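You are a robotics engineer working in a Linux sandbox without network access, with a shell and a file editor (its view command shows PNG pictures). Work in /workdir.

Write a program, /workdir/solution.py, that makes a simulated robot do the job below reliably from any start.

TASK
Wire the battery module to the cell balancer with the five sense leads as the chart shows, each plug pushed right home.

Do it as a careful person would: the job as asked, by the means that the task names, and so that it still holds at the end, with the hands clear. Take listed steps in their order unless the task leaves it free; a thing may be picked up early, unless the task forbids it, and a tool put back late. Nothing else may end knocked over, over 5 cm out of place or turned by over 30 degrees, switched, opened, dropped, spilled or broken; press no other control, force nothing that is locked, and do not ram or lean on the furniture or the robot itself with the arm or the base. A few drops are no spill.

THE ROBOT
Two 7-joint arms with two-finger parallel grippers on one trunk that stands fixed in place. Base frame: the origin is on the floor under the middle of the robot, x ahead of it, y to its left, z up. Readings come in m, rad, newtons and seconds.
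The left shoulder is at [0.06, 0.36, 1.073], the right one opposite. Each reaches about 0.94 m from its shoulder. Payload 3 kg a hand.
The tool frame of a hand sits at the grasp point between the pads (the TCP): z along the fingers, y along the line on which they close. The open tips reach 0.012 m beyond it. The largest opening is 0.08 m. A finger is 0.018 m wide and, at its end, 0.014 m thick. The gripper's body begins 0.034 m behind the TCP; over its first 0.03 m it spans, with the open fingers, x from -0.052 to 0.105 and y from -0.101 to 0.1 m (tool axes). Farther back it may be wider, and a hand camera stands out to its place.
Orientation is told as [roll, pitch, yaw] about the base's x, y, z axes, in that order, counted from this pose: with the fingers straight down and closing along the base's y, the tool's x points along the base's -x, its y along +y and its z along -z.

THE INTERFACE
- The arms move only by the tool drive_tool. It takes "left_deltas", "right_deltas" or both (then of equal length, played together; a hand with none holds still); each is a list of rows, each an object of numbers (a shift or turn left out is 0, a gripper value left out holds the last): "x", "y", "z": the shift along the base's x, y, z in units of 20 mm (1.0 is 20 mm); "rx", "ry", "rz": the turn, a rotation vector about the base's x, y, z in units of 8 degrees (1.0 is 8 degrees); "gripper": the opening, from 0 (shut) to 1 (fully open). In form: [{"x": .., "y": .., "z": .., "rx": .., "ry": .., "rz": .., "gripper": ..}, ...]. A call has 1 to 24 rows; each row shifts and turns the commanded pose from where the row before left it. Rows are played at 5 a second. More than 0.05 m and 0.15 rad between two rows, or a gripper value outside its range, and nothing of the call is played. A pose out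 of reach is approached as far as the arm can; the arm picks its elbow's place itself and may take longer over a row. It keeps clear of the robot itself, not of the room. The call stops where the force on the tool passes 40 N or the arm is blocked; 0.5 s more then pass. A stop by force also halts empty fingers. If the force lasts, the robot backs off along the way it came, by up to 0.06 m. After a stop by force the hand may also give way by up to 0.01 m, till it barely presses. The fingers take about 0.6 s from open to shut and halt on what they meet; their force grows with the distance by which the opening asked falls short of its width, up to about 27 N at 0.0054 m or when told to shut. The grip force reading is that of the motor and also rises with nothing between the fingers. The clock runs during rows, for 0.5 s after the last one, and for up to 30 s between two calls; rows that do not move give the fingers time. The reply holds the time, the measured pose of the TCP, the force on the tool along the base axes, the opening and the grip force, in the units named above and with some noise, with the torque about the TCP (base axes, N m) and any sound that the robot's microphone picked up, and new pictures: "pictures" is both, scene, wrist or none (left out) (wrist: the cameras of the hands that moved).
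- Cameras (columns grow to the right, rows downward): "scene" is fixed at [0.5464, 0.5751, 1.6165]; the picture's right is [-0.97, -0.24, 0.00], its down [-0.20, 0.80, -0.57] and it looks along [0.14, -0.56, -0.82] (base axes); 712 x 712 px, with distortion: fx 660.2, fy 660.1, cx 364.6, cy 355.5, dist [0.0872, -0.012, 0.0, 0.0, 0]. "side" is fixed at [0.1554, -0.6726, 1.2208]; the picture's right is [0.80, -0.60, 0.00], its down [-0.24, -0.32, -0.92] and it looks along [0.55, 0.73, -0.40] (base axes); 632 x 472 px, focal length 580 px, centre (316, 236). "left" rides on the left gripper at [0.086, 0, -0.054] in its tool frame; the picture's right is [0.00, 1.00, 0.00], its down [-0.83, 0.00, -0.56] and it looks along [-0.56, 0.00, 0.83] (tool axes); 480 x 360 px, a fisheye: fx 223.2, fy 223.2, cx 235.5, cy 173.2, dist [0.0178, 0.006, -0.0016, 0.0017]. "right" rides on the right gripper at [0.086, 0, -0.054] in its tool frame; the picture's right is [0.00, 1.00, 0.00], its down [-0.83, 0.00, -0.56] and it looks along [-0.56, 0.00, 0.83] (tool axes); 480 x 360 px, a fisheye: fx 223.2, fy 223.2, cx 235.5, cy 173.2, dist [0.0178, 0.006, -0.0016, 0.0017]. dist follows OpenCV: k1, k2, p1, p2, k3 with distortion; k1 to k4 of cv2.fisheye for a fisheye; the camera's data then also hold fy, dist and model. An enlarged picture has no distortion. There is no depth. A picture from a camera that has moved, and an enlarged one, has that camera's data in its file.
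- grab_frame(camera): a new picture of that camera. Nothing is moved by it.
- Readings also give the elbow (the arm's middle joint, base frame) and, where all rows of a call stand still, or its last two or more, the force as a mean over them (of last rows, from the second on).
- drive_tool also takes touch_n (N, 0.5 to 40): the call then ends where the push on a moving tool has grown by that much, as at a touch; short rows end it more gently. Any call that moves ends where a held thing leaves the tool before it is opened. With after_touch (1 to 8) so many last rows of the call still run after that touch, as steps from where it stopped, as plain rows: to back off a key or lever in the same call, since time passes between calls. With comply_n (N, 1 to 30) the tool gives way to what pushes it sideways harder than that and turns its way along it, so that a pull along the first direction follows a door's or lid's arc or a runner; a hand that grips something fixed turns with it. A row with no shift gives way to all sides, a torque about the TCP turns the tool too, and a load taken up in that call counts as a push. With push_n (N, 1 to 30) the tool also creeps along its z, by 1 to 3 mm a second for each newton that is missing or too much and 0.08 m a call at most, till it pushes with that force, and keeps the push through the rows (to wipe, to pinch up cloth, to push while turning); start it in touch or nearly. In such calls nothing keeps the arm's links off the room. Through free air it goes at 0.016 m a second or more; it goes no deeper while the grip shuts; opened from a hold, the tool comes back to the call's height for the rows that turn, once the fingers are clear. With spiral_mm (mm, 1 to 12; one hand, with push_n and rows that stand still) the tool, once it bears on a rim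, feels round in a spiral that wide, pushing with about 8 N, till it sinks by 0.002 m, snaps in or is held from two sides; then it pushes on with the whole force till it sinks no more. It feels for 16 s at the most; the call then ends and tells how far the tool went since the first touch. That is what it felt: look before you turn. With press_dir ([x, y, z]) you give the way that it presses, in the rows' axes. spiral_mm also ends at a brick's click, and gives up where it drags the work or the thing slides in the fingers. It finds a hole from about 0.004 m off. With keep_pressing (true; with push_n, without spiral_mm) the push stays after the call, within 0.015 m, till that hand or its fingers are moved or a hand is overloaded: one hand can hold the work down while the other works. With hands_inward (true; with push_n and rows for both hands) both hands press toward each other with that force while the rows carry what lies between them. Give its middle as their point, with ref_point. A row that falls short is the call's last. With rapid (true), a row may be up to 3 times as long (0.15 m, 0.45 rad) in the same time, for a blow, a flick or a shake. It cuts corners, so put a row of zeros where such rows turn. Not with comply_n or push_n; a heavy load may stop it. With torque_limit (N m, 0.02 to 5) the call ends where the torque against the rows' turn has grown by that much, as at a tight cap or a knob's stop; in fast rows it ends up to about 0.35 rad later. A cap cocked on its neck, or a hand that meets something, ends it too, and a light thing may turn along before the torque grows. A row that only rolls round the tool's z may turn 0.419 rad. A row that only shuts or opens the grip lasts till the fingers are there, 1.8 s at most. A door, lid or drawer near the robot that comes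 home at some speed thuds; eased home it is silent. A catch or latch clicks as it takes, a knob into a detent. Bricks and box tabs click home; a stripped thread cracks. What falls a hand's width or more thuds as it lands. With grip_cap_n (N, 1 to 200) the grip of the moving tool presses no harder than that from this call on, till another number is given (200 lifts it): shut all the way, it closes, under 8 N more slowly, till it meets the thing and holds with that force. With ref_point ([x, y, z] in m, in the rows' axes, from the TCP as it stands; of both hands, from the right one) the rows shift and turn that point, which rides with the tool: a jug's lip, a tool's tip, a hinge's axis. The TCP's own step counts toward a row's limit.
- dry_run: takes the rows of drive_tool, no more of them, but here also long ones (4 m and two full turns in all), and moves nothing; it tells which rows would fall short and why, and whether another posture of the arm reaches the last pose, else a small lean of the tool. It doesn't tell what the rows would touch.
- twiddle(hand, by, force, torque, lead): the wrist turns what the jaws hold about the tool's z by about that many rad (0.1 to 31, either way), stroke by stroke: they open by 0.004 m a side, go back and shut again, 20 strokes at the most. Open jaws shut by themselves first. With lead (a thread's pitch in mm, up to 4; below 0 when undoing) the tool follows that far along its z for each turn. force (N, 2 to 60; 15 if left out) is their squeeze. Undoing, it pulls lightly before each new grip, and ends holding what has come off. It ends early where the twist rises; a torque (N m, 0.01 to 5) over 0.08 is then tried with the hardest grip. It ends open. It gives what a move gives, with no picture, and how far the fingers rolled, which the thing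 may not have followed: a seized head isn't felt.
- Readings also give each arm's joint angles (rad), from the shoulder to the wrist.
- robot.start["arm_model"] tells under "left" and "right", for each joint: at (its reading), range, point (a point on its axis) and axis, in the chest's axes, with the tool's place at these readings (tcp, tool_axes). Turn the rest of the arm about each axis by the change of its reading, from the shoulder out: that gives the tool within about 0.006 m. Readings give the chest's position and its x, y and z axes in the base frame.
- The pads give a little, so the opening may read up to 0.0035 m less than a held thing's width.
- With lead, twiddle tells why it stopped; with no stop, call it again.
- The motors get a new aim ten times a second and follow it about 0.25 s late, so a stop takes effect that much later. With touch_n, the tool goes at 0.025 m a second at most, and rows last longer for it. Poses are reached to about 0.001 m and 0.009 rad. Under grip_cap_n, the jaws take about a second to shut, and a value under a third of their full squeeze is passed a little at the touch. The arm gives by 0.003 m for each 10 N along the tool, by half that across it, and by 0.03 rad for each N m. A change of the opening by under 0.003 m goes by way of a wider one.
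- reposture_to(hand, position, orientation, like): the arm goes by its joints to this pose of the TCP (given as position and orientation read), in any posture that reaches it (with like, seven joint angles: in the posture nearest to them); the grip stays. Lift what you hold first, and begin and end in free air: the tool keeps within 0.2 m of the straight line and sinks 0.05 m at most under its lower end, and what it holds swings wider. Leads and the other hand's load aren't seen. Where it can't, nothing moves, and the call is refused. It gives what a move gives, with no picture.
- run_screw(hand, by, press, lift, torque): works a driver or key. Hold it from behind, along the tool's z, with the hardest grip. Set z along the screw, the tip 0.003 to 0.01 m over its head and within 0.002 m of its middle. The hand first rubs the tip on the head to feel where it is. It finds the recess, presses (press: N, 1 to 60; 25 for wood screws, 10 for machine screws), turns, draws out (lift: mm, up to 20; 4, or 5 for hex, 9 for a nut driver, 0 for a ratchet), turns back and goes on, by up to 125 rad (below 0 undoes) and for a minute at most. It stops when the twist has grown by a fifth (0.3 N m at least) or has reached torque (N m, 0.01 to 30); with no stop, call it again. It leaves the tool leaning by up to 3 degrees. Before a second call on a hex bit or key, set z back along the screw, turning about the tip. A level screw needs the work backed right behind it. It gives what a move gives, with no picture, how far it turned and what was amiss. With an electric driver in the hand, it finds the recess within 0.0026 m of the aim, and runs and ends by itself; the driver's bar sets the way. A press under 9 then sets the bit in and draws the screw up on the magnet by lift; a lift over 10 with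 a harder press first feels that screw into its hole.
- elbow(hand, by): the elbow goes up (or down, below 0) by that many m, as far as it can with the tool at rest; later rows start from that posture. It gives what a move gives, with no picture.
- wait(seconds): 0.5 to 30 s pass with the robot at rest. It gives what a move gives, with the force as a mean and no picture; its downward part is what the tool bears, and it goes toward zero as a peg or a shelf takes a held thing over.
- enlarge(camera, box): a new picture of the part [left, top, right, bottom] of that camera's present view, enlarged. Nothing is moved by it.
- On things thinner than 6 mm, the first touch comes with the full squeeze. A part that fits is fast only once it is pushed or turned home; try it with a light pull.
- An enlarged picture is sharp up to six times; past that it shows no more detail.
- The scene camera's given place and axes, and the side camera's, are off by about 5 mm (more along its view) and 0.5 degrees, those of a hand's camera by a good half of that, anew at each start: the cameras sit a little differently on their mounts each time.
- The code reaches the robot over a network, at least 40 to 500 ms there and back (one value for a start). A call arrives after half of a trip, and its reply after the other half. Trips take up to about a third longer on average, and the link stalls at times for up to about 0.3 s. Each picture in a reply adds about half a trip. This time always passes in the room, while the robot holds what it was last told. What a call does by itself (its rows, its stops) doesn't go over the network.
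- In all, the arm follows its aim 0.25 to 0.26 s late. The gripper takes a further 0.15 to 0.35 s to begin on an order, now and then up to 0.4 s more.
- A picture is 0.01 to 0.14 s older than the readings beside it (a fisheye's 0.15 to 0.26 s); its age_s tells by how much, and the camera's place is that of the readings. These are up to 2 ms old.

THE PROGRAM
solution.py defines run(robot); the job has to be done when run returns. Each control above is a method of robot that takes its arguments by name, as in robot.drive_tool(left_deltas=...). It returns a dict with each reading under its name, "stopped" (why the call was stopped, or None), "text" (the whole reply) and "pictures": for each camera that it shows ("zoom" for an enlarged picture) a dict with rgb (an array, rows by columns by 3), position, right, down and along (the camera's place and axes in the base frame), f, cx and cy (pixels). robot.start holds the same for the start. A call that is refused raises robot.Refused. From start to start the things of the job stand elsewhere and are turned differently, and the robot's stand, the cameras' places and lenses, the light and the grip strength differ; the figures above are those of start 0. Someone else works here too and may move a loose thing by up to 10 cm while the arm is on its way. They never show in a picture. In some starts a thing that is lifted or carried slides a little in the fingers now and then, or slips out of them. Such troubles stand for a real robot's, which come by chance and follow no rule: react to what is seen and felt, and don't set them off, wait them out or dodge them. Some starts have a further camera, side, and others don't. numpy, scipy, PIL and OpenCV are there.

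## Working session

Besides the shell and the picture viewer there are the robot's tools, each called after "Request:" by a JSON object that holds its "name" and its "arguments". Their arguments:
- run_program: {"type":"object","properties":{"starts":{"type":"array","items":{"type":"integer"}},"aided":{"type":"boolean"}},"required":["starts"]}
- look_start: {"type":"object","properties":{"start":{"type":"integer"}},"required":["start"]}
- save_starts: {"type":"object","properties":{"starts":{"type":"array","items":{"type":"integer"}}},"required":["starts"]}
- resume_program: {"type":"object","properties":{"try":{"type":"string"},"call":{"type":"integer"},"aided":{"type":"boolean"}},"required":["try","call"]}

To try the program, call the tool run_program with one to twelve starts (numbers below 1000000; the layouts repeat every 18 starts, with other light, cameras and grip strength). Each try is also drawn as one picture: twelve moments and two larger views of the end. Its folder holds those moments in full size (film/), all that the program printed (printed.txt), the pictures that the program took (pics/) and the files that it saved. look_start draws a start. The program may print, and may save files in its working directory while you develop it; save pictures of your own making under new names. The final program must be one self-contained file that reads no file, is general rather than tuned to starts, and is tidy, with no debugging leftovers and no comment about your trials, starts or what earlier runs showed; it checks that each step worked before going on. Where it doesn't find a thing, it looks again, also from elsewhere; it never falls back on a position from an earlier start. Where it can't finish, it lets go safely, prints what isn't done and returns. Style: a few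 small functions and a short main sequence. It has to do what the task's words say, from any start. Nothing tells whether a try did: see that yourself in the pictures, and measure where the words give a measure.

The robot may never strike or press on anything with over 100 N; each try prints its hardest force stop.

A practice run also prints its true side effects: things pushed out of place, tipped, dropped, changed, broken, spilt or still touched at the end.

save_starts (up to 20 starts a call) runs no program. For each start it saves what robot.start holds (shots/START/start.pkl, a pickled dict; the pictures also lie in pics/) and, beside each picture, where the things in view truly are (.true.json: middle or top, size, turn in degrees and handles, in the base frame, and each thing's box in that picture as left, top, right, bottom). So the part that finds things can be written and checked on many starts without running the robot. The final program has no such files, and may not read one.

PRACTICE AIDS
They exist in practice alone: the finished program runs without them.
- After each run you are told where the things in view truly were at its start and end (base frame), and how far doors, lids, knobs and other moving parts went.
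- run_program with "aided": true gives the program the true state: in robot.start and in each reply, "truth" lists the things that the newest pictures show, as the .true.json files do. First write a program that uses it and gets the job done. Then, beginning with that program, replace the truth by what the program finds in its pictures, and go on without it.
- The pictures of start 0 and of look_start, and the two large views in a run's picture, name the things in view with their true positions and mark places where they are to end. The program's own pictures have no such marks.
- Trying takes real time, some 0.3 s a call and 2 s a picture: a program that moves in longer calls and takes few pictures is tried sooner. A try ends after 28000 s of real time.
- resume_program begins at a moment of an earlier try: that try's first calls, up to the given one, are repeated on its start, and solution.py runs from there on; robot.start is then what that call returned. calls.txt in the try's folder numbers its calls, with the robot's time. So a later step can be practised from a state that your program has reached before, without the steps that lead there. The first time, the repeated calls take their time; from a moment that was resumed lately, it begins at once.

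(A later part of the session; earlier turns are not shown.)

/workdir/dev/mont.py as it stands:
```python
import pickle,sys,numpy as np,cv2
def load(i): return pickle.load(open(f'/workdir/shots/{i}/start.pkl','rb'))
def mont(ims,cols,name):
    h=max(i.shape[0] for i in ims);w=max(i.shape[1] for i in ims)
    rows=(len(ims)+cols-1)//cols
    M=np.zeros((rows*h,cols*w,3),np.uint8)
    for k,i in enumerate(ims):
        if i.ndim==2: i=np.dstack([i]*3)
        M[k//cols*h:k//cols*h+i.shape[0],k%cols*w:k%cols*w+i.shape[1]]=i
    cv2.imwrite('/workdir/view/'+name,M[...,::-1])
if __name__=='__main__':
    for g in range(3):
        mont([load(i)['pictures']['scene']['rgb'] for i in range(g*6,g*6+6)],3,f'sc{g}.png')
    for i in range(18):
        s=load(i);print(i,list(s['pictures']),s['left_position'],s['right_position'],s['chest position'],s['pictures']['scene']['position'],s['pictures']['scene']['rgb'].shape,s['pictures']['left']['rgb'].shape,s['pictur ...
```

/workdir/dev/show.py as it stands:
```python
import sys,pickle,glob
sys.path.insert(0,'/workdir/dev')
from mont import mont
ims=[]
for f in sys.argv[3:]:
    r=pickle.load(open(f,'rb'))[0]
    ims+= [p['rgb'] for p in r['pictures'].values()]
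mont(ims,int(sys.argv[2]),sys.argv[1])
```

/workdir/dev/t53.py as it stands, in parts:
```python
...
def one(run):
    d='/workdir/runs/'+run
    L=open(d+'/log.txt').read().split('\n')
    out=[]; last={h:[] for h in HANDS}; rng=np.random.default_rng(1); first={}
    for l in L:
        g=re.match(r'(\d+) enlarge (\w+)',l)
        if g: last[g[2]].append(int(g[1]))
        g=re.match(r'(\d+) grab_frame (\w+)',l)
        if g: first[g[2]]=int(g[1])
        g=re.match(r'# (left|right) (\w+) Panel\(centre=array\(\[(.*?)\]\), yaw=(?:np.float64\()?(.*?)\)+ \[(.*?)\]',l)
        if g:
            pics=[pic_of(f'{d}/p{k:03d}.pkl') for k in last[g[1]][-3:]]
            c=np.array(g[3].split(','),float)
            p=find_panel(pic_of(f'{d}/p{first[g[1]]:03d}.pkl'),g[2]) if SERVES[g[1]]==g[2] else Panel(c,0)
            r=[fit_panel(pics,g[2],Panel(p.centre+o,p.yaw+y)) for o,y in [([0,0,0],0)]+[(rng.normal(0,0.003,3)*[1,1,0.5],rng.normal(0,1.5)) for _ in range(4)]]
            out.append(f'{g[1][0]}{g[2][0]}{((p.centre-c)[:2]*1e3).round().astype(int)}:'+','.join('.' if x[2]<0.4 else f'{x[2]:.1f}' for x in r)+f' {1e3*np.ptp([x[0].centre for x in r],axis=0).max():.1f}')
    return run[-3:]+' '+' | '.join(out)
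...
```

```bash
cd /workdir && cat src/a_base.py src/d_plan.py
```

```text
"""Wire the battery module to the cell balancer with the five sense leads.

A hand's place is written [x, y, z, yaw, tilt], angles in degrees. At yaw 0 the hand faces along +x
with its camera behind it; tilt swings the fingers from straight down toward the way it faces.
"""
import re
from collections import Counter
from contextlib import suppress
from dataclasses import dataclass, field, replace
from functools import lru_cache
from itertools import product

import cv2
import numpy as np
from scipy import ndimage, optimize
from scipy.spatial.transform import Rotation

COLOURS = ('black', 'white', 'yellow', 'blue', 'red')
HANDS = ('left', 'right')
SIDE = {'left': 1, 'right': -1}
OTHER = {'left': 'right', 'right': 'left'}
SERVES = {'left': 'module', 'right': 'balancer'}
SERVED_BY = {device: hand for hand, device in SERVES.items()}
LABEL = {'module': 'B', 'balancer': 'IN '}
UP = np.array([0.0, 0.0, 1.0])
DOWN = np.diag([-1.0, 1.0, -1.0])
CUBE = np.array([[x, y, z] for x in (-.5, .5) for y in (-.5, .5) for z in (-.5, .5)])

# Sizes of the parts (m)
PITCH, RING, SOCKET_HEIGHT = 0.040, 0.009, 0.050
BODY = np.array([0.030, 0.012, 0.014])     # a plug's body: length, width, height
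PIN, ROUND, LEAD = 0.014, 0.0015, 0.545
SLEEVE = np.array([[x, r * np.cos(a), r * np.sin(a)] for x, r in ((-0.015, 0.0026), (-0.024, 0.0013))
                   for a in np.arange(6) * np.pi / 3])
MAT = np.array([0.78, 1.0, 0.77])          # the bench mat's colour in neutral light
SHAPES = {                                 # boxes round each device, from its middle socket (x leads into it)
    'module': [((0, -0.11, -0.05), (0.03, 0.11, 0.035)), ((0.03, -0.157, -0.05), (0.21, 0.157, 0.18)),
               ((0.02, -0.16, -0.05), (0.21, 0.16, -0.04)), ((0.09, -0.19, -0.05), (0.15, 0.19, -0.045))],
    'balancer': [((0, -0.11, -0.05), (0.14, 0.11, 0.035)), ((0.02, -0.08, 0), (0.14, 0.08, 0.05)),
                 ((0.04, -0.135, -0.05), (0.1, 0.135, -0.045))]}

# The grasp
TILT = 18.0
BEHIND = 0.005                             # the TCP takes the body this far behind its middle
TIP_GAP = 0.0045                           # fingertips stop above leads that lie on the bench
OPENING = 0.022
STRAIGHT, ASKEW = 0.0145, 0.042            # the most that the opening reads with a plug held so
TWISTS = (0, 15, -15, 28, -28)             # the shutting fingers turn a plug straight by this much
PLUGGING = [(twist, TILT, -BEHIND) for twist in TWISTS]
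CARRYING = PLUGGING + [(turn + twist, tilt, shift) for twist in TWISTS for shift in (0.004, 0.011)
                       for turn, tilt in ((0, 0), (0, -20), (0, -32), (180, 18), (180, 27), (0, -42))]
CARRYING += [(turn + twist, tilt, shift) for tilt in (18, 26) for twist in (52, -52, 62, -62)    # by two corners
             for turn, shift in ((0, -0.004), (180, 0.004))]

# The robot. A view is a hand's place from a middle socket: back, outward, up, yaw outward, tilt.
PANEL_VIEWS = ((0.1, 0.07, 0.095, -35, 18), (0.1, -0.035, 0.095, 25, 18), (0.09, 0.03, 0.19, 0, -3))
LOOKOUTS = ((0.18, 0.1, 0.14, 0, 10), (0.08, 0.02, 0.2, 0, -14), (0.15, 0.24, 0.15, -25, 0))
SHOULDER = np.array([0.06, 0.36, 1.073])
HAND_BOXES = [((-0.028, -0.101, -0.11), (0.028, 0.101, -0.034)), ((-0.052, -0.02, -0.08), (-0.028, 0.02, -0.04)),
              ((0.03, -0.014, -0.068), (0.1, 0.014, -0.04)), ((-0.05, -0.05, -0.22), (0.05, 0.05, -0.11))]


class Trouble(Exception):
    """A step that did not work."""


def heading(yaw):
    return np.array([np.cos(np.radians(yaw)), np.sin(np.radians(yaw)), 0.0])


def frame(yaw, rise=0.0):
    """Axes (as columns) of a thing that points along yaw, its nose raised by rise."""
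    (c, s, _), (level, up, _) = heading(yaw), heading(rise)
    return np.array([[c * level, -s, -c * up], [s * level, c, -s * up], [up, 0, level]])


def wrap(angle):
    return (angle + 180) % 360 - 180


@dataclass
class Solid:
    """An upright box between two corners, which are given from an origin and along a yaw."""
    origin: np.ndarray
    yaw: float
    low: tuple
    high: tuple

    def local(self, points):
        return (points - self.origin) @ frame(self.yaw)

    def distance(self, points):
        beyond = np.maximum(self.low - self.local(points), self.local(points) - self.high)
        return np.linalg.norm(beyond.clip(0), axis=-1) + beyond.max(-1).clip(max=0)

    def hides(self, eye, points, pad=0.003):
        eye, rays = self.local(eye), self.local(points) - self.local(eye) + 1e-12
        near, far = (np.subtract(self.low, pad) - eye) / rays, (np.add(self.high, pad) - eye) / rays
        return np.minimum(near, far).max(-1).clip(0) < np.maximum(near, far).min(-1).clip(max=1)


# ---------------------------------------------------------------- cameras

def project(pic, points):
    """Pixels at which points of the base frame appear."""
    x, y, z = np.moveaxis((points - pic['position']) @ pic['axes'], -1, 0)
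    if pic.get('model') == 'fisheye':
        r = np.hypot(x, y) + 1e-12
        t = np.arctan2(r, z)
        scale = t * np.polyval([*pic['dist'][::-1], 1], t * t) / r
    else:
        scale = 1 / np.maximum(z, 1e-3)
    return np.stack([pic['cx'] + pic['f'] * x * scale, pic['cy'] + pic.get('fy', pic['f']) * y * scale], -1)


def sample(pic, image, points, border=cv2.BORDER_CONSTANT):
    """Values of an image at the pixels where the points appear (by default 0 outside it)."""
    uv = project(pic, points).astype(np.float32)
    flat = cv2.remap(image, uv.reshape(len(uv), -1, 2), None, cv2.INTER_LINEAR, borderMode=border)
    return flat.reshape(uv.shape[:-1] + image.shape[2:])


def remounted(pic, error):
    """The picture's camera, put right by a mounting error (shift and turn in its own axes)."""
    return {**pic, 'position': pic['position'] + pic['axes'] @ error[:3],
            'axes': pic['axes'] @ Rotation.from_rotvec(error[3:]).as_matrix()}


def with_axes(pic):
    return {**pic, 'axes': np.column_stack([pic['right'], pic['down'], pic['along']])}


# ---------------------------------------------------------------- the robot

class Rig:
    """The robot, its newest readings and what is known of its hand cameras."""

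    def __init__(self, robot):
        self.robot, self.now, self.sounds = robot, robot.start, set()
        self.error = {hand: np.zeros(6) for hand in HANDS}
        self.aim = {hand: self.pose(hand) for hand in HANDS}
        self.mount = {}
        for hand in HANDS:
            pic, (position, axes) = with_axes(robot.start['pictures'][hand]), self.pose(hand)
            self.mount[hand] = {**pic, 'position': (pic['position'] - position) @ axes, 'axes': axes.T @ pic['axes']}

    def pose(self, hand):
        turn = Rotation.from_euler('xyz', self.now[hand + '_orientation']).as_matrix()
        return np.array(self.now[hand + '_position']), turn @ DOWN

    def place(self, hand):
        position, axes = self.pose(hand)
        yaw, _, pitch = Rotation.from_matrix(axes @ DOWN).as_euler('ZXY', degrees=True)
        return np.array([*position, yaw, -pitch])

    def width(self, hand):
        return self.now[hand + '_gripper_width']

    def holds_plug(self, hand, widest=STRAIGHT):
        return self.now[hand + '_gripper_force'] > 12 and 0.009 < self.width(hand) < widest

    def heard(self, sound):
        """Whether there was such a sound since this was last asked."""
        heard, self.sounds = sound in self.sounds, self.sounds - {sound}
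        return heard

    def drive(self, rows, **options):
        self.now = self.robot.drive_tool(**{hand + '_deltas': r for hand, r in rows.items()}, **options)
        self.sounds.update(*(re.findall('[a-z]+', line) for line in re.findall('heard:(.*)', self.now['text'])))
        if self.now['stopped'] or 'push_n' in options:
            self.aim.update({hand: self.pose(hand) for hand in rows})
        return self.now['stopped']

    def rows(self, hand, route, step):
        """Rows that take the hand from where it is through the places of the route."""
        (position, axes), start, rows = self.aim[hand], self.place(hand), []
        for goal in np.array(route, float):
            way = goal - start
            if rows and not way.any():
                continue
            count = int(np.ceil(max(np.linalg.norm(way[:3]) / step, np.linalg.norm(way[3:]) / 8.2, 1)))
            for at in np.linspace(start, goal, count + 1)[1:]:
                new = frame(*at[3:]) @ DOWN
                shift, turn = at[:3] - position, Rotation.from_matrix(new @ axes.T).as_rotvec(degrees=True)
                parts = int(max(np.linalg.norm(shift) / 0.0495, np.linalg.norm(turn) / 8.55)) + 1
                row = np.r_[shift / 0.02, turn / 8] / parts
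                rows += [dict(zip(('x', 'y', 'z', 'rx', 'ry', 'rz'), row.tolist())) for _ in range(parts)]
                position, axes = at[:3], new
            start = goal
        self.aim[hand] = position, axes
        return rows

    def move(self, routes, opening=None, step=0.03, rest=0, **options):
        """Play a route for each hand named, then rest for some rows. Returns why it stopped, or None."""
        rows = {hand: self.rows(hand, route, step) for hand, route in routes.items()}
        count = max(map(len, rows.values())) + rest
        for own in rows.values():
            own += [{} for _ in range(count - len(own))]
            if opening is not None:
                own[0]['gripper'] = opening / 0.08
        for first in range(0, count, 24):
            stopped = self.drive({hand: own[first:first + 24] for hand, own in rows.items()}, **options)
            if stopped:
                return stopped
        for hand in routes:
            if np.linalg.norm(self.aim[hand][0] - self.pose(hand)[0]) > 0.004:
                self.aim[hand] = self.pose(hand)
        return None

    def go(self, hand, *route, **options):
        """Move one hand through free air and make sure that it got there."""
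        stopped = self.move({hand: route}, **options)
        miss = self.place(hand) - route[-1]
        if stopped or np.linalg.norm(miss[:3]) > 0.015 or max(abs(wrap(miss[3:]))) > 4:
            raise Trouble(f'the {hand} hand did not reach its place ({stopped})')

    def settle(self, hand, place):
        """Close what is left of the way to a place."""
        for _ in range(2):
            miss = self.place(hand) - place
            if np.linalg.norm(miss[:3]) > 0.0012 or max(abs(wrap(miss[3:]))) > 1:
                self.aim[hand] = self.pose(hand)
                self.go(hand, place, rest=1)

    def grip(self, hand, opening, **options):
        self.drive({hand: [{'gripper': opening / 0.08}]}, **options)

    def look(self, hand, points=None, margin=0.0):
        """A picture by the hand's camera; with points, one enlarged round them by a margin (m)."""
        if points is None:
            pic = self.robot.grab_frame(camera=hand)['pictures'][hand]
        else:
            (position, axes), mount = self.pose(hand), self.mount[hand]
            camera = remounted({**mount, 'position': position + axes @ mount['position'],
                                'axes': axes @ mount['axes']}, self.error[hand])
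            uv = project(camera, np.reshape(points, (-1, 3)))
            pad = margin * camera['f'] / np.linalg.norm(np.reshape(points, (-1, 3))[0] - camera['position'])
            size = np.array(mount['rgb'].shape[1::-1])
            low = np.clip(uv.min(0) - pad, 0, size - 40)
            high = np.clip(uv.max(0) + pad, low + 40, size)
            pic = self.robot.enlarge(camera=hand, box=[int(v) for v in (*low, *high)])['pictures']['zoom']
        return remounted(with_axes(pic), self.error[hand])


# ---------------------------------------------------------------- what is known of the bench

@dataclass
class Bench:
    """Each hand measures the panels that it serves, for each arm has small errors of its own."""
    panels: dict = field(default_factory=dict)      # (hand, device): Panel
    chart: list = field(default_factory=list)       # the colour for each socket number
    home: set = field(default_factory=set)          # (device, number) of the plugs that are in
    loose: list = field(default_factory=list)       # the plugs that were seen lying about
    ends: dict = field(default_factory=dict)        # (device, number): the loose plug meant for it
    last: dict = field(default_factory=dict)        # (device, number): where that plug was last seen
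    covered: set = field(default_factory=set)       # (device, number) of the plugs seen under another lead
    views: list = field(default_factory=list)
    tries: Counter = field(default_factory=Counter)     # (action, socket): how often it was begun
    failed: Counter = field(default_factory=Counter)    # (colour, hand, style of grasp): how often it failed

    def panel(self, device, hand=None):
        return self.panels.get((hand, device)) or self.panels[SERVED_BY[device], device]

    def top(self, hand):
        return self.panel(SERVES[hand]).centre[2] - SOCKET_HEIGHT

    @property
    def front(self):
        """The x of the panels' faces."""
        return min(self.panel(device).sockets[:, 0].min() for device in SHAPES)

    @property
    def middle(self):
        """The y halfway between the devices."""
        return np.mean([self.panel(device).centre[1] for device in SHAPES])

    @property
    def devices(self):
        return [Solid(self.panel(d).centre, self.panel(d).yaw, *box) for d in SHAPES for box in SHAPES[d]]

    def solids(self, columns=False):
        """The devices and the plugs that are in; as columns, these also fill the room under them."""
        low, high = (-0.043, -0.007, -0.05 if columns else -0.007), (0, 0.007, 0.007)
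        return self.devices + [Solid(self.panel(d).socket(n), self.panel(d).yaw, low, high) for d, n in self.home]

    def shows(self, name, points):
        """How far each point on the bench was seen to have a lead's colour, or to be bare mat (0 to 1)."""
        return np.max([sample(pic, pic['maps'][name], points) for pic in self.views], 0)


# ---------------------------------------------------------------- planning

@dataclass
class Grasp:
    """A hand's place at a plug, and how far the hand is turned from the plug."""
    hand: str
    place: np.ndarray
    opening: float
    turn: float
    style: tuple


@lru_cache
def hand_points(opening):
    """Points on the fingers and on the rest of the hand, in the tool's axes."""
    def skin(low, high, step):
        grid = np.stack(np.meshgrid(*(np.linspace(a, b, int((b - a) / step) + 2) for a, b in zip(low, high))), -1)
        return grid[((grid == low) | (grid == high)).any(-1)]

    finger = np.vstack([skin((-0.009, 0, -0.006), (0.009, 0.014, 0.012), 0.004),
                        skin((-0.01, 0, -0.034), (0.01, 0.024, -0.006), 0.008)]) + [0, opening / 2, 0]
    return np.vstack([finger, finger * [1, -1, 1], *(skin(*box, 0.012) for box in HAND_BOXES)])


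def clearance(place, opening, solids):
    points = place[:3] + hand_points(opening) @ (frame(*place[3:]) @ DOWN).T
    return min((solid.distance(points).min() for solid in solids), default=1.0)


def in_reach(hand, place, spare=0.01):
    """Whether the arm gets there without being stretched straight or winding its wrist to the stop."""
    fingers = frame(*place[3:]) @ -UP
    arm = place[:3] - 0.21 * fingers - SHOULDER * [1, SIDE[hand], 1]
    along = arm @ fingers
    stretch = np.hypot(np.linalg.norm(arm - along * fingers) - 0.088, along)
    wrist = SIDE[hand] * (place[3] - np.degrees(np.arctan2(arm[1], arm[0])))
    return stretch < 0.72 - spare and -170 < wrist < 143 - place[4] / 2


def usual_hold(place, roll=0):
    """The plug as it should lie in the fingers of a hand at that place."""
    at_tcp = Plug('', place[:3], place[3], place[4] - TILT, roll)
    return replace(at_tcp, centre=at_tcp.at([BEHIND, 0, BODY[2] / 2 - grasp_height(TILT)]))


def socket_place(panel, number, gap, hold=None):
    """The hand's place with the plug's pin on the socket's axis and its body this far from the panel.

    hold is a place of the hand and the plug as it was seen in the fingers there.
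    """
    place, plug = hold or (np.zeros(5), usual_hold(np.zeros(5)))
    tilt = np.clip(place[4] - plug.rise, 9, 26)
    pin = (plug.at([BODY[0] / 2 + PIN, 0, 0]) - place[:3]) @ frame(*place[3:])
    tcp = panel.socket(number) - (gap - PIN) * heading(panel.yaw) - frame(panel.yaw, tilt) @ pin
    return np.array([*tcp, panel.yaw, tilt])


def grasp_height(tilt):
    """The TCP's height over the bench when the fingertips leave their gap."""
    return TIP_GAP + np.array([0.012, 0.009]) @ abs(heading(tilt)[:2])


def grasps(bench, plug, hand, styles):
    """The ways, of those styles (twist, tilt, shift), in which the hand can come down on the plug."""
    fixed = bench.solids(columns=True)
    others = [Solid(other.centre, other.yaw, (-0.026, -0.006, -0.05), (0.024, 0.006, 0.007))
              for other in bench.loose if 0.011 < np.linalg.norm(other.centre - plug.centre) < 0.15]
    width = max(BODY[1:] @ abs(heading(plug.roll)[:2]), BODY[1])
    for style in sorted(styles, key=lambda style: bench.failed[plug.colour, hand, style]):
        twist, tilt, shift = style
        turn = 180 * round(twist / 180)
        level, askew, _ = abs(heading(twist - turn))
        cornerwise = askew > 0.6
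        opening = round(min((width + 0.024 * askew) / level + 0.01, 0.05), 3)
        yaw = plug.yaw + twist
        tcp = plug.at([shift, 0, grasp_height(tilt) - BODY[2] / 2])
        tcp += np.tan(np.radians(tilt)) * 0.01 * (heading(plug.yaw + turn) - heading(yaw))
        tilt = np.clip(tilt + np.clip(plug.rise, -10, 10) * heading(twist)[0], -42, 28)
        height = max(tcp[2] - 0.003, bench.top(hand) + grasp_height(tilt)) - 0.002 * cornerwise
        place = np.array([*tcp[:2], height, wrap(yaw), tilt])
        if (in_reach(hand, place) and clearance(place, opening, fixed) > 0.004
                and clearance(place, opening, others) > 0):
            yield Grasp(hand, place, opening, twist, style)


def hands_for(bench, device, number):
    """The hands that can work at a socket."""
    return [hand for hand in (SERVED_BY[device], OTHER[SERVED_BY[device]]) if (hand, device) in bench.panels
            and in_reach(hand, socket_place(bench.panel(device), number, 0), 0.025)]


def direct_grasp(bench, plug, socket):
    """A grasp from which the plug can go straight into its socket, or None."""
    return next((grasp for hand in hands_for(bench, *socket) for grasp in grasps(bench, plug, hand, PLUGGING)), None)


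def seated_grasp(bench, socket):
    """The grasp of a plug that is in its socket."""
    hand = hands_for(bench, *socket)[0]
    return Grasp(hand, socket_place(bench.panel(socket[0], hand), socket[1], 0.002), OPENING + 0.002, 0, PLUGGING[0])


def any_grasp(bench, plug):
    """A grasp that is good for carrying, or None."""
    hands = sorted(HANDS, key=lambda hand: -SIDE[hand] * plug.centre[1])
    return next((grasp for hand in hands for grasp in grasps(bench, plug, hand, CARRYING)), None)


def open_ends(bench):
    """The loose plug meant for each empty socket, as far as it has been seen."""
    ends = {}
    for number, colour in enumerate(bench.chart):
        empty = [(device, number) for device in SHAPES if (device, number) not in bench.home]
        plugs = sorted((plug for plug in bench.loose if plug.colour == colour), key=lambda plug: plug.mismatch)
        plugs = sorted(plugs[:len(empty)], key=lambda plug: -plug.centre[1])
        if len(plugs) == 1 and plugs[0].centre[1] < bench.middle:
            empty.reverse()
        ends.update(zip(empty, plugs))
    return ends


def mate(socket):
    """The socket for the other end of the lead."""
    return SERVES[OTHER[SERVED_BY[socket[0]]]], socket[1]


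def far_end(bench, socket):
    """Where the other end of a socket's lead is. One that was never seen is taken to lie under its socket."""
    device, number = mate(socket)
    at = bench.panel(device).socket(number)
    if (device, number) in bench.home:
        return at - [0.06, 0, 0]
    return bench.last.get((device, number), at - [0.015, 0, SOCKET_HEIGHT])


def distance_to_line(point, a, b):
    share = np.clip((point - a)[:2] @ (b - a)[:2] / ((b - a)[:2] @ (b - a)[:2] + 1e-9), 0, 1)
    return np.linalg.norm((a + share * (b - a) - point)[:2])


def free_spot(bench, socket, grasp, anchor, tug=0.0):
    """A place for the hand at which the held plug comes to lie on bare mat, ready to be plugged in, with its
    lead stretched out from the anchor (which is drawn along by tug) and not across other plugs."""
    hand, (_, tilt, shift), spots = grasp.hand, grasp.style, []
    span, longest = (0.4, 0.45) if mate(socket) in bench.home else (LEAD - 0.01 + tug, LEAD + 0.15)
    patch = np.stack(np.mgrid[-0.04:0.031:0.005, -0.03:0.031:0.004, 0:1], -1).reshape(-1, 3) * [1, 1, 0]
    weight = np.exp(-(patch[:, 0] / 0.025) ** 2 - (patch[:, 1] / 0.015) ** 2)
    for out, aside, turn in product(np.arange(0.124, 0.21, 0.008), np.arange(0.2, longest, 0.015), (0, 20, 40)):
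        centre = np.array([bench.front - out, anchor[1] + SIDE[SERVED_BY[socket[0]]] * aside, bench.top(hand)])
        chord = np.degrees(np.arctan2(*(centre - anchor)[1::-1]))
        plug = Plug('', centre + BODY[2] / 2 * UP, np.sign(chord) * (min(abs(chord), 95) - turn))
        place = np.array([*plug.at([shift, 0, grasp_height(tilt) - BODY[2] / 2]), wrap(plug.yaw + grasp.turn), tilt])
        if in_reach(hand, place):
            clutter = 1 - np.average(bench.shows('mat', plug.at(patch - BODY[2] / 2 * UP)), weights=weight)
            off_bench = 1 - bench.shows('mat', centre - [0.05, 0, 0] + patch * [0.1, 2, 0]).max()
            crowding = sum(max(0, 0.06 - np.linalg.norm(other.centre - centre))
                           + max(0, 0.02 - distance_to_line(other.centre, centre, anchor)) for other in bench.loose)
            slack = span - np.linalg.norm(centre - anchor)
            cost = 3 * clutter + 2 * off_bench + 30 * crowding + max(15 * slack, -8 * slack) + turn / 80
            spots.append((cost, plug, place))
    hands = hands_for(bench, *socket)
    for _, plug, place in sorted(spots, key=lambda spot: spot[0]):
        if (clearance(place, OPENING, bench.solids()) > 0.005 and any(
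                in_reach(hand, again.place, 0.025) for hand in hands for again in grasps(bench, plug, hand, PLUGGING[:1]))):
            return place
    raise Trouble('there is no place to lay the plug')


def haul_route(bench, grasp, far):
    """Places, high over the bench, that draw the far plug away from the devices; and where it then lies."""
    side, goal = np.sign(grasp.place[1] - far[1]), min(bench.front - (0.16 if bench.home else 0.1), far[0] - 0.03)
    for span in np.arange(0.22, 0.45, 0.03):
        end, x = far[:2].copy(), goal - 0.12
        tcp = np.array([x, end[1] + side * np.sqrt(max(span ** 2 - (end[0] - x) ** 2, 0))])
        route = [tcp.copy()]
        while end[0] > goal:
            tcp[1] += side * 0.005
            end = tcp + (end - tcp) * min(1, span / np.linalg.norm(end - tcp))
        height = bench.top(grasp.hand) + np.sqrt((LEAD - 0.03) ** 2 - span ** 2)
        route = [np.array([*at, height, wrap(side * 70 + grasp.turn), min(grasp.place[4], 0)]) for at in route + [tcp]]
        if all(in_reach(grasp.hand, place, 0.025) for place in route):
            return route, np.array([*end, far[2]])
    raise Trouble('the lead cannot be drawn out')
```

```bash
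cd /workdir && R=runs/026_start351 && ls $R/p29* $R/p30* $R/p28* && python3 dev/show.py a.png 2 $R/p283.pkl $R/p285.pkl $R/p292.pkl $R/p302.pkl
```

```text
runs/026_start351/p280.pkl
runs/026_start351/p281.pkl
runs/026_start351/p283.pkl
runs/026_start351/p285.pkl
runs/026_start351/p292.pkl
runs/026_start351/p302.pkl
```

View /workdir/view/a.png

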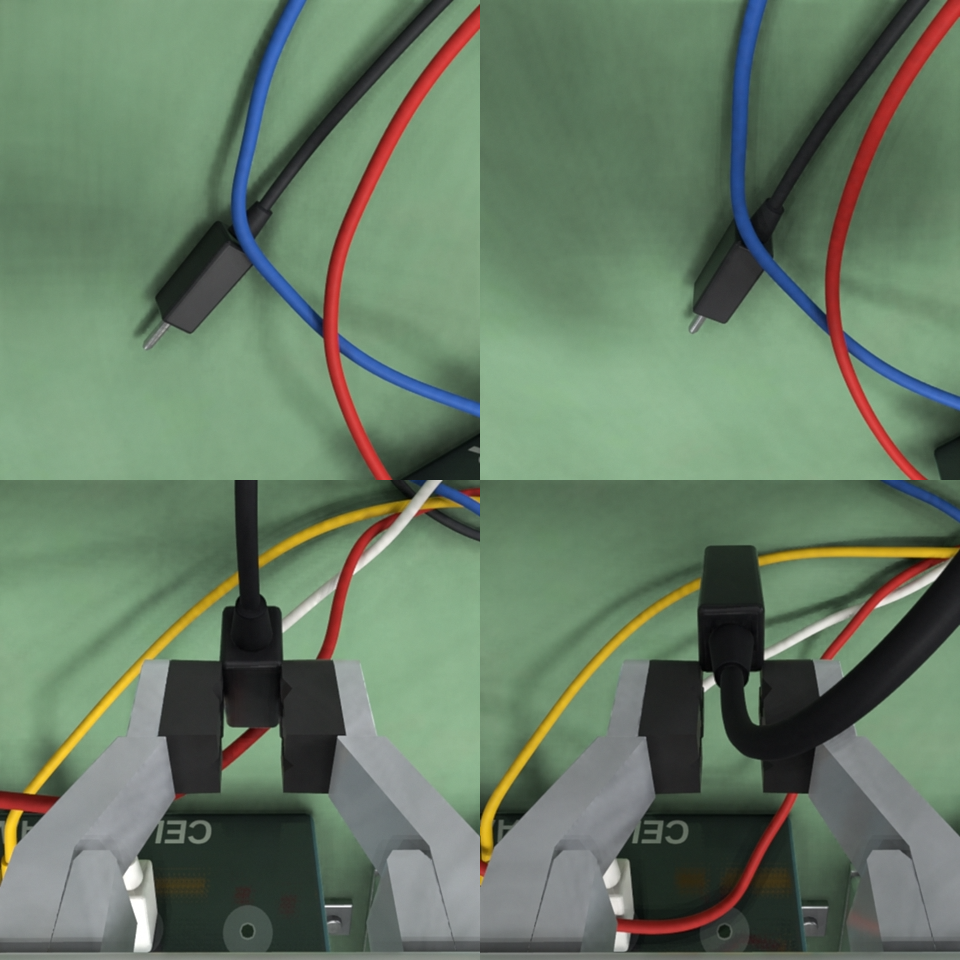

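```bash
cd /workdir && awk '/^[0-9]/{n=$1} n>=316' runs/026_start351/log.txt | sed 's/np.float64//g; s/array//g; s/  */ /g' | grep -n -A3 '^# held seen' | grep -v '^--' | sed 's/ q \[.*\] the right/ the right/; s/ q \[[^]]*\]//' | cut -c1-200 | grep -v 'drive r [0-9]* \[0.72\|drive r 1 '
```

```text
62:# held seen [0. 1.5 0. ] -1.0 true []
64-365 829.6 drive r 2 [0.7517, 0.0551, 0.802] [-0.3, -16.7, 0.1] F [-4.0, -0.8, 0.3] w 0.0135 the right tool went since the first touch: [0.0129, 0.0013, 0.0014] stopped in row 2 (right hand): it san
74:# held seen [ 0. 1.4 -0.7] -0.5 true []
76-375 867.3 drive r 2 [0.7545, 0.0549, 0.8012] [-0.2, -16.9, 0.3] F [-2.2, -1.4, -1.1] w 0.0132 the right tool went since the first touch: [0.0112, -0.0024, -0.0021] stopped in row 2 (right hand): it
129:# held seen [-0. 1.6 1.3] -8.1 true []
131-419 965.4 drive r 2 [0.7474, 0.0553, 0.8002] [-1.4, -23.7, 0.0] F [-1.5, -0.8, 0.8] w 0.0133 the right tool went since the first touch: [0.007, 0.0004, 0.0016] stopped in row 2 (right hand): it sa
197:# held seen [ 0. 1.6 -2. ] -1.9 true []
199-459 1071.5 drive r 2 [0.752, 0.0561, 0.8039] [-0.8, -17.1, -0.5] F [-3.3, -0.4, -0.6] w 0.0131 the right tool went since the first touch: [0.0116, -0.0001, -0.0015] stopped in row 2 (right hand): 
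209:# held seen [ 0. 1.6 -2.6] -0.0 true []
211-469 1107.7 drive r 2 [0.755, 0.0557, 0.8048] [-0.5, -13.8, 0.1] F [-0.8, -0.5, -0.2] w 0.013 the right tool went since the first touch: [0.0125, 0.0017, -0.0002] stopped in row 2 (right hand): it 
336:# held seen [-0. 0.5 -0.2] -4.8 true []
337-556 1302.7 drive l 8 [0.7257, 0.3565, 0.8014] [-0.2, -22.8, 0.4] F [-0.2, 0.4, -0.3] w 0.0113
338-557 1308.8 drive l 2 [0.7542, 0.3553, 0.8009] [-0.7, -20.7, 0.5] F [-0.8, -0.3, 0.3] w 0.0113 the left tool went since the first touch: [0.007, -0.0001, 0.0009] heard: snap stopped in row 2 (left 
339-# depth [ 2.0762 0.6643 -0.7833 0.1501 -2.0895] True
359:# held seen [0. 1.5 0.4] -3.8 true []
361-574 1349.9 drive r 2 [0.7492, 0.0552, 0.8046] [-0.9, -18.2, 0.2] F [-3.7, -1.0, 0.2] w 0.0132 the right tool went since the first touch: [0.0059, 0.0002, 0.0041] stopped in row 2 (right hand): it 
371:# held seen [0. 1.6 0.2] -3.8 true []
373-584 1383.6 drive r 2 [0.7499, 0.0556, 0.801] [-0.7, -20.1, -0.4] F [-0.9, -0.1, -0.3] w 0.0134 the right tool went since the first touch: [0.0098, -0.0003, 0.001] stopped in row 2 (right hand): it
467:# held seen [-0. 0.5 0.4] -11.5 true []
468-655 1558.4 drive l 8 [0.7224, 0.3563, 0.8031] [-0.1, -25.9, 0.0] F [0.3, -0.5, -0.7] w 0.011
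469-656 1565.0 drive l 2 [0.7495, 0.3552, 0.8016] [0.1, -24.6, -0.1] F [-0.2, -0.7, -1.7] w 0.011 the left tool went since the first touch: [0.0056, -0.0002, 0.0004] heard: snap stopped in row 2 (left
470-# depth [-2.1262 0.5654 -0.8847 -0.1896 -1.4201] True
491:# held seen [0. 1.2 1.6] -0.0 true []
493-674 1601.3 drive r 2 [0.7477, 0.0554, 0.7998] [-0.5, -16.3, -0.3] F [2.8, 0.0, -0.7] w 0.0113 the right tool went since the first touch: [0.0061, 0.0003, 0.0011] stopped in row 2 (right hand): it 
503:# held seen [0. 1.5 1.2] -3.8 true []
505-684 1636.6 drive r 2 [0.749, 0.0553, 0.8008] [-0.4, -19.1, -0.4] F [-1.3, -0.4, -0.5] w 0.0113 the right tool went since the first touch: [0.0066, 0.0005, 0.0015] stopped in row 2 (right hand): it
612:# held seen [-0. 0.4 -0.2] -13.4 true []
613-764 1825.3 drive l 8 [0.7241, 0.3558, 0.8025] [0.3, -26.2, -0.3] F [0.2, 0.5, -0.3] w 0.0115
614-765 1831.6 drive l 2 [0.7513, 0.355, 0.8023] [-0.2, -25.1, -0.2] F [-2.4, -0.6, 0.8] w 0.0115 the left tool went since the first touch: [0.006, 0.0001, 0.0003] heard: snap stopped in row 2 (left h
615-# depth [-0.3168 0.2654 -1.7426 -0.4248 -0.9043] True
636:# held seen [0. 1.4 1.9] -7.2 true []
638-783 1868.2 drive r 2 [0.7474, 0.056, 0.8002] [-1.1, -22.3, -0.7] F [-0.4, -0.5, -0.4] w 0.0111 the right tool went since the first touch: [0.0075, 0.0005, 0.0018] stopped in row 2 (right hand): it
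648:# held seen [0. 1. 1.5] -4.3 true []
650-793 1902.1 drive r 2 [0.7495, 0.056, 0.8005] [-0.5, -20.0, -0.7] F [-0.7, -1.4, 0.4] w 0.0116 the right tool went since the first touch: [0.0112, -0.0007, 0.0] stopped in row 2 (right hand): it sa
849:# held seen [0. 0.3 1.4] -5.7 true []
850-954 2278.3 drive l 8 [0.7239, 0.3544, 0.8002] [0.1, -23.7, 0.1] F [-0.2, 0.0, -0.5] w 0.0113
851-955 2285.0 drive l 2 [0.7521, 0.3548, 0.8004] [0.3, -21.5, -0.1] F [-1.2, 0.5, 0.0] w 0.0113 the left tool went since the first touch: [0.0066, 0.0003, 0.0012] heard: snap stopped in row 2 (left h
852-# depth [ 0.0067 -0.0356 0.4099 -0.1323 -2.2434] True
924:# held seen [0. 0.4 1.8] -8.6 true []
925-1010 2403.9 drive l 8 [0.7243, 0.3559, 0.7982] [0.2, -26.1, 0.0] F [0.0, -0.1, 0.8] w 0.0115
926-1011 2409.9 drive l 2 [0.7525, 0.3548, 0.7993] [0.2, -24.9, -0.2] F [-1.6, -0.1, -0.2] w 0.0115 the left tool went since the first touch: [0.0093, -0.0001, 0.0007] heard: snap stopped in row 2 (le
927-# depth [ 0.7305 0.0651 -0.3494 -0.2553 -1.0762] True
999:# held seen [0. 0.6 1.2] -11.5 true []
1000-1066 2532.3 drive l 8 [0.7216, 0.3539, 0.8031] [-0.1, -26.2, 0.0] F [-0.2, 0.6, 0.6] w 0.0115
1001-1067 2538.0 drive l 2 [0.753, 0.355, 0.8013] [-0.2, -24.8, 0.1] F [-2.2, 0.5, -1.6] w 0.0115 the left tool went since the first touch: [0.0128, 0.0008, -0.0005] heard: snap stopped in row 2 (left
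1002-# depth [ 1.2623 0.4652 -0.3925 -0.1043 -1.1908] True
1074:# held seen [0. 0.6 1.8] -13.4 true []
1075-1122 2669.7 drive l 8 [0.7236, 0.3525, 0.8009] [-0.1, -25.9, 0.0] F [-0.5, 0.2, 0.0] w 0.0115
1076-1123 2675.0 drive l 2 [0.7495, 0.3547, 0.8009] [0.3, -25.2, 0.5] F [-1.7, 0.6, -1.1] w 0.0115 the left tool went since the first touch: [0.0086, 0.002, 0.0002] stopped in row 2 (left hand): it sa
1077-1124 2676.3 drive l 1 [0.7494, 0.3548, 0.8007] [0.3, -25.3, 0.5] F [-0.1, 0.1, -0.9] w 0.0119
1153:# held seen [0. 0.8 3.3] -11.9 true []
1154-1182 2824.4 drive l 8 [0.7229, 0.3539, 0.7993] [-0.3, -26.0, 0.2] F [-0.7, 0.3, 0.4] w 0.0115
1155-1183 2831.1 drive l 2 [0.7531, 0.3551, 0.7986] [0.1, -25.4, 0.3] F [-1.4, 0.3, -0.8] w 0.0115 the left tool went since the first touch: [0.0061, 0.0001, 0.0002] heard: snap stopped in row 2 (left
1156-# depth [ 1.0541 0.7145 -1.2541 0.2129 -0.6179] True
1228:# held seen [-0. 0.5 3.6] -12.4 true []
1229-1238 2965.1 drive l 8 [0.7227, 0.3532, 0.7986] [0.3, -25.9, -0.1] F [-0.5, -0.8, 0.1] w 0.0116
1230-1239 2972.8 drive l 2 [0.7537, 0.3549, 0.7985] [0.3, -25.4, -0.1] F [-1.3, -0.1, 0.3] w 0.0116 the left tool went since the first touch: [0.006, 0.0002, 0.0] heard: snap stopped in row 2 (left ha
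1231-# depth [ 1.5953 0.2644 -1.2981 -0.1145 -0.6177] True
1303:# held seen [-0. 0.6 1. ] -14.3 true []
1304-1294 3104.7 drive l 8 [0.723, 0.3537, 0.8056] [0.0, -26.0, 0.0] F [-0.2, 0.6, 0.3] w 0.0114
1305-1295 3111.0 drive l 2 [0.7471, 0.3551, 0.8026] [0.0, -25.0, 0.3] F [-2.6, -0.3, -0.6] w 0.0114 the left tool went since the first touch: [0.0088, 0.0016, -0.0022] stopped in row 2 (left hand): it
1306-1296 3112.4 drive l 1 [0.747, 0.355, 0.8023] [-0.1, -25.0, 0.2] F [-1.1, -0.4, -1.7] w 0.012
1382:# held seen [-0. 0.5 1.3] -14.8 true []
1383-1354 3245.3 drive l 8 [0.7244, 0.3577, 0.8028] [-0.2, -25.7, 0.4] F [0.0, 1.5, 0.4] w 0.0116
1384-1355 3253.2 drive l 2 [0.7482, 0.3553, 0.8024] [0.0, -24.3, -0.2] F [-1.8, 0.1, -0.3] w 0.0116 the left tool went since the first touch: [0.009, -0.0028, 0.0002] stopped in row 2 (left hand): it 
1385-1356 3254.6 drive l 1 [0.7481, 0.3553, 0.8021] [0.0, -24.3, -0.2] F [-0.7, 0.8, -1.1] w 0.0121
1460:# held seen [0. 0.8 0.1] -11.0 true []
1461-1413 3388.0 drive l 8 [0.7247, 0.3542, 0.8035] [-0.2, -25.7, -0.1] F [0.7, -0.6, 1.6] w 0.0113
1462-1414 3393.3 drive l 2 [0.7514, 0.3551, 0.802] [-0.2, -24.3, -0.1] F [-0.9, 0.9, -1.0] w 0.0113 the left tool went since the first touch: [0.0127, 0.0004, -0.0005] heard: snap stopped in row 2 (le
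1463-# depth [-0.1715 0.7655 -0.5405 -0.308 -1.7065] True
```

```bash
cd /workdir && cat src/c_plugs.py
```

```text
# ---------------------------------------------------------------- colours and the chart

def ramp(value, low, high):
    return np.clip((value - low) / (high - low), 0, 1).astype(np.float32)


def tints(rgb):
    """Redness and blueness against green, and brightness, all as logarithms."""
    r, g, b = np.moveaxis(np.log(rgb.astype(np.float32) + 6), -1, 0)
    return r - g, b - g, np.log(rgb.mean(-1, dtype=np.float32) + 6)


def colour_maps(pic):
    """For each lead colour, how much (0 to 1) each pixel has it, judged against the mat around it."""
    red, blue, light = tints(cv2.GaussianBlur(pic['rgb'], (0, 0), 0.6))
    mat = np.log(MAT[[0, 2]])
    for reach in (0.25, 0.12, 0.08):
        on_mat = (np.hypot(red - mat[0], blue - mat[1]) < reach) & (red + blue < -0.25)
        if on_mat.any():
            mat = np.median(red[on_mat]), np.median(blue[on_mat])
    usual = np.median(light[on_mat] if on_mat.any() else light)
    weight = (on_mat & (light > usual - 0.6)).astype(np.float32)
    total, count = (cv2.blur(layer, (91, 91)) for layer in ((light - usual) * weight, weight))
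    red, blue, light = red - mat[0], blue - mat[1], light - usual - total / (count + 0.02)
    plain = ramp(np.maximum(abs(red - blue), red - 0.15), 0.45, 0.25)
    grey = ramp(np.minimum(red, blue + 0.03), 0.05, 0.14)
    return {'black': np.maximum(ramp(light, -0.4, -0.85), grey * ramp(light, 0.2, 0)) * plain,
            'white': grey * ramp(light, -0.45, -0.25) * plain,
            'yellow': ramp(red - blue, 0.3, 0.85) * ramp(-blue, 0.05, 0.2) * ramp(red + blue, 0.6, 0.3),
            'blue': ramp(blue - red, 0.25, 0.65),
            'red': ramp(red, 0.33, 0.72) * ramp(red + blue, 0.3, 0.6),
            'mat': ramp(np.hypot(red, blue), 0.18, 0.1)}


def coloured(pic):
    """The picture with its colour maps, these kept to the bench: the floor is as grey as some plugs."""
    maps = colour_maps(pic)
    mat, bench = ndimage.binary_opening(maps['mat'] > 0.7, iterations=3), np.zeros_like(maps['mat'])
    if mat.any():
        cv2.fillConvexPoly(bench, cv2.convexHull(np.argwhere(mat.T)), 1)
    return {**pic, 'maps': {name: share * bench for name, share in maps.items()}, 'bench': bench}


def read_chart(pic, distance=0.5):
    """The colours of the chart's rows from the top down, or None. The yellow bar gives their shape."""
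    maps, best = colour_maps(pic), (0.4, None)
    plain = 1 - np.max([maps[colour] for colour in COLOURS[2:]], 0)
    blobs, count = ndimage.label(ndimage.binary_fill_holes(maps['yellow'] > 0.5))
    for blob in range(1, count + 1):
        v, u = np.nonzero(blobs == blob)
        if not 400 < len(u) < 20000:
            continue
        light = tints(pic['rgb'])[2]
        light -= np.median(light[v, u])
        maps.update(black=ramp(light, -0.4, -0.7) * plain, white=ramp(light, 0.05, 0.2) * plain)
        rays = np.column_stack([(u - pic['cx']) / pic['f'], (v - pic['cy']) / pic['f'], u * 0 + 1]) @ pic['axes'].T
        bar = pic['position'] + rays * distance / rays[:, :1]
        midline = abs(bar[:, 2] - np.polyval(np.polyfit(bar[:, 1], bar[:, 2], 1), bar[:, 1])) < 0.002
        for pitch in np.arange(0.02, 0.06, 0.001):
            rows = bar + np.arange(4, -5, -1)[:, None, None] * pitch * UP
            on_paper = ramp(np.median(sample(pic, light, rows[:, midline] - pitch / 2 * UP), 1), 0.05, 0.2)
            lettered = sample(pic, light, rows).std(1) > 0.08
            share = np.array([sample(pic, maps[colour], rows).mean(1) * on_paper * lettered for colour in COLOURS]).T
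            for five in (share[first:first + 5] for first in range(5)):
                if len(set(five.argmax(1))) == 5 and five.max(1).min() > best[0]:
                    best = (five.max(1).min(), [COLOURS[i] for i in five.argmax(1)])
    return best[1]


# ---------------------------------------------------------------- plugs

@dataclass
class Plug:
    """A plug's colour, the middle of its body, the way that its pin points, how much lies over it
    and how badly its outline fits the pictures."""
    colour: str
    centre: np.ndarray
    yaw: float
    rise: float = 0.0
    roll: float = 0.0
    cover: float = 0.0
    mismatch: float = 0.0

    def at(self, offset):
        return self.centre + np.asarray(offset) @ frame(self.yaw, self.rise).T

    @property
    def parts(self):
        """The cores of its body and of the sleeve behind it, without their rounded skin."""
        c, s, _ = heading(self.roll)
        return self.at(CUBE * (BODY - 2 * ROUND) @ [[1, 0, 0], [0, c, s], [0, -s, c]]), self.at(SLEEVE)


def in_sight(pic, points, solids):
    """Which points the camera sees against the bench, past the fingers or between them, clear of the solids."""
    right, down, along = np.moveaxis((points - pic['position']) @ pic['axes'], -1, 0)
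    seen = (sample(pic, pic['bench'], points) > 0.99) & ((down < 0.25 * along) | (abs(right) < 0.03 * along))
    for solid in solids:
        seen &= ~solid.hides(pic['position'], points)
    return seen


class Window:
    """What a picture shows of a plug's colour, on a plane through the plug that faces the camera."""
    GRID = np.mgrid[-45:46, -45:46].reshape(2, -1).T * 0.0008

    def __init__(self, pic, plug, solids):
        self.eye, ray = pic['position'], plug.centre - pic['position']
        self.depth = np.linalg.norm(ray)
        self.axes = frame(np.degrees(np.arctan2(ray[1], ray[0])), np.degrees(np.arcsin(ray[2] / self.depth)))
        self.blur = max(0.0007, 1.2 * self.depth / pic['f'])
        behind = self.eye + 1.5 * (ray + self.GRID @ self.axes[:, 1:].T)
        shares = np.array([sample(pic, pic['maps'][colour], behind) for colour in COLOURS])
        self.shown = shares[COLOURS.index(plug.colour)]
        self.foreign = shares.max(0) - self.shown
        hidden = np.maximum(0.6 * shares[0], shares[1:].max(0)) - self.shown    # black may be a mere shadow
        self.weight = in_sight(pic, behind, solids) * (1 - hidden.clip(0))

    def outside(self, plug, cells=slice(None)):
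        """How far the cells lie outside the outlines of the plug's body and of its sleeve."""
        distances = []
        for corners in plug.parts:
            seen = (corners - self.eye) @ self.axes
            seen = seen[:, 1:] * self.depth / seen[:, :1]
            hull = seen[cv2.convexHull(seen.astype(np.float32), returnPoints=False).ravel()]
            normals = (np.roll(hull, -1, 0) - hull) @ [[0, -1], [1, 0]]
            normals /= np.linalg.norm(normals, axis=1, keepdims=True) + 1e-12
            distances.append((normals @ self.GRID[cells].T - (hull * normals).sum(1)[:, None]).max(0))
        return np.array(distances) - ROUND

    def misses(self, plug, cells, swell):
        drawn = 0.5 - 0.5 * np.tanh((self.outside(plug, cells).min(0) - swell) / self.blur)
        return (drawn - self.shown[cells]) * self.weight[cells]


def fit_plug(pics, plug, spread, solids):
    """The plug moved, within a spread (along, across, up, yaw, rise, roll), till its outline fits."""
    def moved(v):
        v = v[:6] * spread
        return Plug(plug.colour, plug.at(v[:3]), wrap(plug.yaw + v[3]), plug.rise + v[4], plug.roll + v[5])

    def misses(v):
        return np.concatenate([w.misses(moved(v), cells, v[6] * 0.0002) for w, cells in zip(windows, near)] + [v])

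    windows, v = [Window(pic, plug, solids) for pic in pics], np.zeros(7)
    for band in (0.008, 0.004):
        near = [np.flatnonzero(window.outside(moved(v))[0] < band) for window in windows]
        fit = optimize.least_squares(misses, v, method='lm', max_nfev=70)
        v = fit.x
    found, counted = moved(v), sum(np.sum(w.weight[cells] ** 2) for w, cells in zip(windows, near))
    found.cover = min(np.average(w.foreign, weights=(w.outside(found).min(0) < -0.0005) + 1e-9) for w in windows)
    found.mismatch = np.sqrt((np.sum(fit.fun[:-7] ** 2) + 5) / (counted + 5))
    return found


def best_fit(pics, guesses, spread, solids, worst=0.3):
    """The best of the fits from several guesses, or None if none is good."""
    found = min((fit_plug(pics, guess, spread, solids) for guess in guesses), key=lambda plug: plug.mismatch)
    return found if found.mismatch < worst else None


def pin_down(pics, plug, top, solids):
    """The plug's whole pose from close pictures taken from two sides, or None if it is not there."""
    grid = np.mgrid[-0.04:0.04:0.002, -0.04:0.04:0.002, 0.007:0.05:0.003].reshape(3, 40, -1).T + [*plug.centre[:2], top]
    score = -8 * np.linalg.norm(grid - plug.centre, axis=-1)
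    for pic in pics:
        width = 0.005 * pic['f'] / np.linalg.norm(plug.centre - pic['position'])
        score += sample(pic, cv2.GaussianBlur(pic['maps'][plug.colour], (0, 0), width), grid)
    thickest = grid[np.unravel_index(score.argmax(), score.shape)]
    guesses = [plug] + [Plug(plug.colour, thickest, plug.yaw, 0, roll) for roll in (0, 60, -60)]
    return best_fit(pics, guesses, [0.008, 0.008, 0.004, 15, 6, 20], solids)


def held_plug(pic, usual):
    """The plug in the fingers, from where the mat shows between them, above its nose and below its rear."""
    mat, steps, across = colour_maps(pic)['mat'], np.arange(-0.008, 0.016, 0.0002), np.arange(-0.012, 0.012, 0.0002)
    lines = sample(pic, mat, usual.at([[[0, y, z] for y in across] for z in np.arange(0.009, 0.022, 0.001)])) > 0.5
    aside = np.median([across[gap].mean() for gap in lines if 0.009 < gap.sum() * 0.0002 < 0.015] or [0])

    def edge(x, y, way):
        line = usual.at([[x, y + aside, way * (BODY[1 if usual.roll else 2] / 2 + step)] for step in steps])
        return steps[np.argmax(np.r_[sample(pic, mat, line)[:-1], 1] > 0.5)]

    nose, rear = edge(0.0145, 0, 1), -min(edge(-0.0145, y, -1) for y in (-0.004, 0.004))
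    if max(abs(nose), abs(rear)) > 0.012:
        nose = rear = 0
    return replace(usual, centre=usual.at([0, aside, (nose + rear) / 2]), rise=usual.rise + np.degrees((nose - rear) / 0.024))


def tail(pic, image, plug):
    """How plainly a sleeve and a lead leave the plug's rear (0 to 2)."""
    sleeve = plug.at(np.outer(np.linspace(-0.019, -0.026, 8), [1, 0, 0]))
    fan = sleeve[-1] + np.array([np.outer(np.linspace(0.004, 0.024, 12), -heading(plug.yaw + turn) - 0.1 * UP)
                                 for turn in range(-48, 49, 6)])
    return sample(pic, image, sleeve).mean() + sample(pic, image, fan).mean(1).max()


def patches_like_plugs(footprint, step):
    """Cells of a view from above where a body-sized patch stands alone, each with its direction."""
    cells, scores = np.mgrid[-10:11, -10:11] * step, []
    for yaw in range(0, 180, 15):
        along, across = abs(np.tensordot(frame(yaw)[:2, :2].T, cells, 1))
        body, sides = (along < 0.013) & (across < 0.0045), (along < 0.013) & (abs(across - 0.012) < 0.002)
        scores.append(cv2.filter2D(footprint, -1, body / body.sum() - 1.2 * sides / sides.sum()))
    score, best = np.max(scores, 0), np.argmax(scores, 0)
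    peaks = np.argwhere((score > 0.45) & (score == ndimage.maximum_filter(score, 13))).tolist()
    return [(i, j, 15 * best[i, j]) for i, j in sorted(peaks, key=lambda peak: -score[tuple(peak)])[:4]]


def find_plugs(pic, middle, size, solids, step=0.002):
    """The plugs that lie on a patch of the bench."""
    xs, ys = (np.arange(-half, half, step) for half in np.divide(size, 2))
    grid = middle + np.stack(np.meshgrid(xs, ys, [0.0], indexing='ij'), -1)[:, :, 0]
    seen, found = in_sight(pic, grid + 0.007 * UP, solids), []
    for colour in COLOURS:
        image = np.maximum(pic['maps'][colour], 0.6 * (1 - pic['bench']))    # a lead may run on beyond the bench
        footprint = np.minimum(*(sample(pic, image, grid + z * UP) for z in (0.002, 0.013))) * seen
        for i, j, yaw in patches_like_plugs(footprint, step):
            plug = Plug(colour, grid[i, j] + BODY[2] / 2 * UP, yaw)
            for _ in range(2):
                ways = [Plug(colour, plug.centre, plug.yaw + turn) for turn in (0, 180)]
                tails = [tail(pic, image, way) for way in ways]
                plug = fit_plug([pic], ways[np.argmax(tails)], [0.005, 0.005, 0.0003, 15, 1, 3], solids)
            if (plug.mismatch < 0.27 and min(tails) < min(1.4, max(tails) - 0.3)
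                    and all(solid.distance(plug.centre) > 0.007 for solid in solids)):
                found.append(plug)
    plugs = []
    for plug in sorted(found, key=lambda plug: plug.mismatch):
        if all(np.linalg.norm(other.centre - plug.centre) > 0.011 for other in plugs):
            plugs.append(plug)
    return plugs
```

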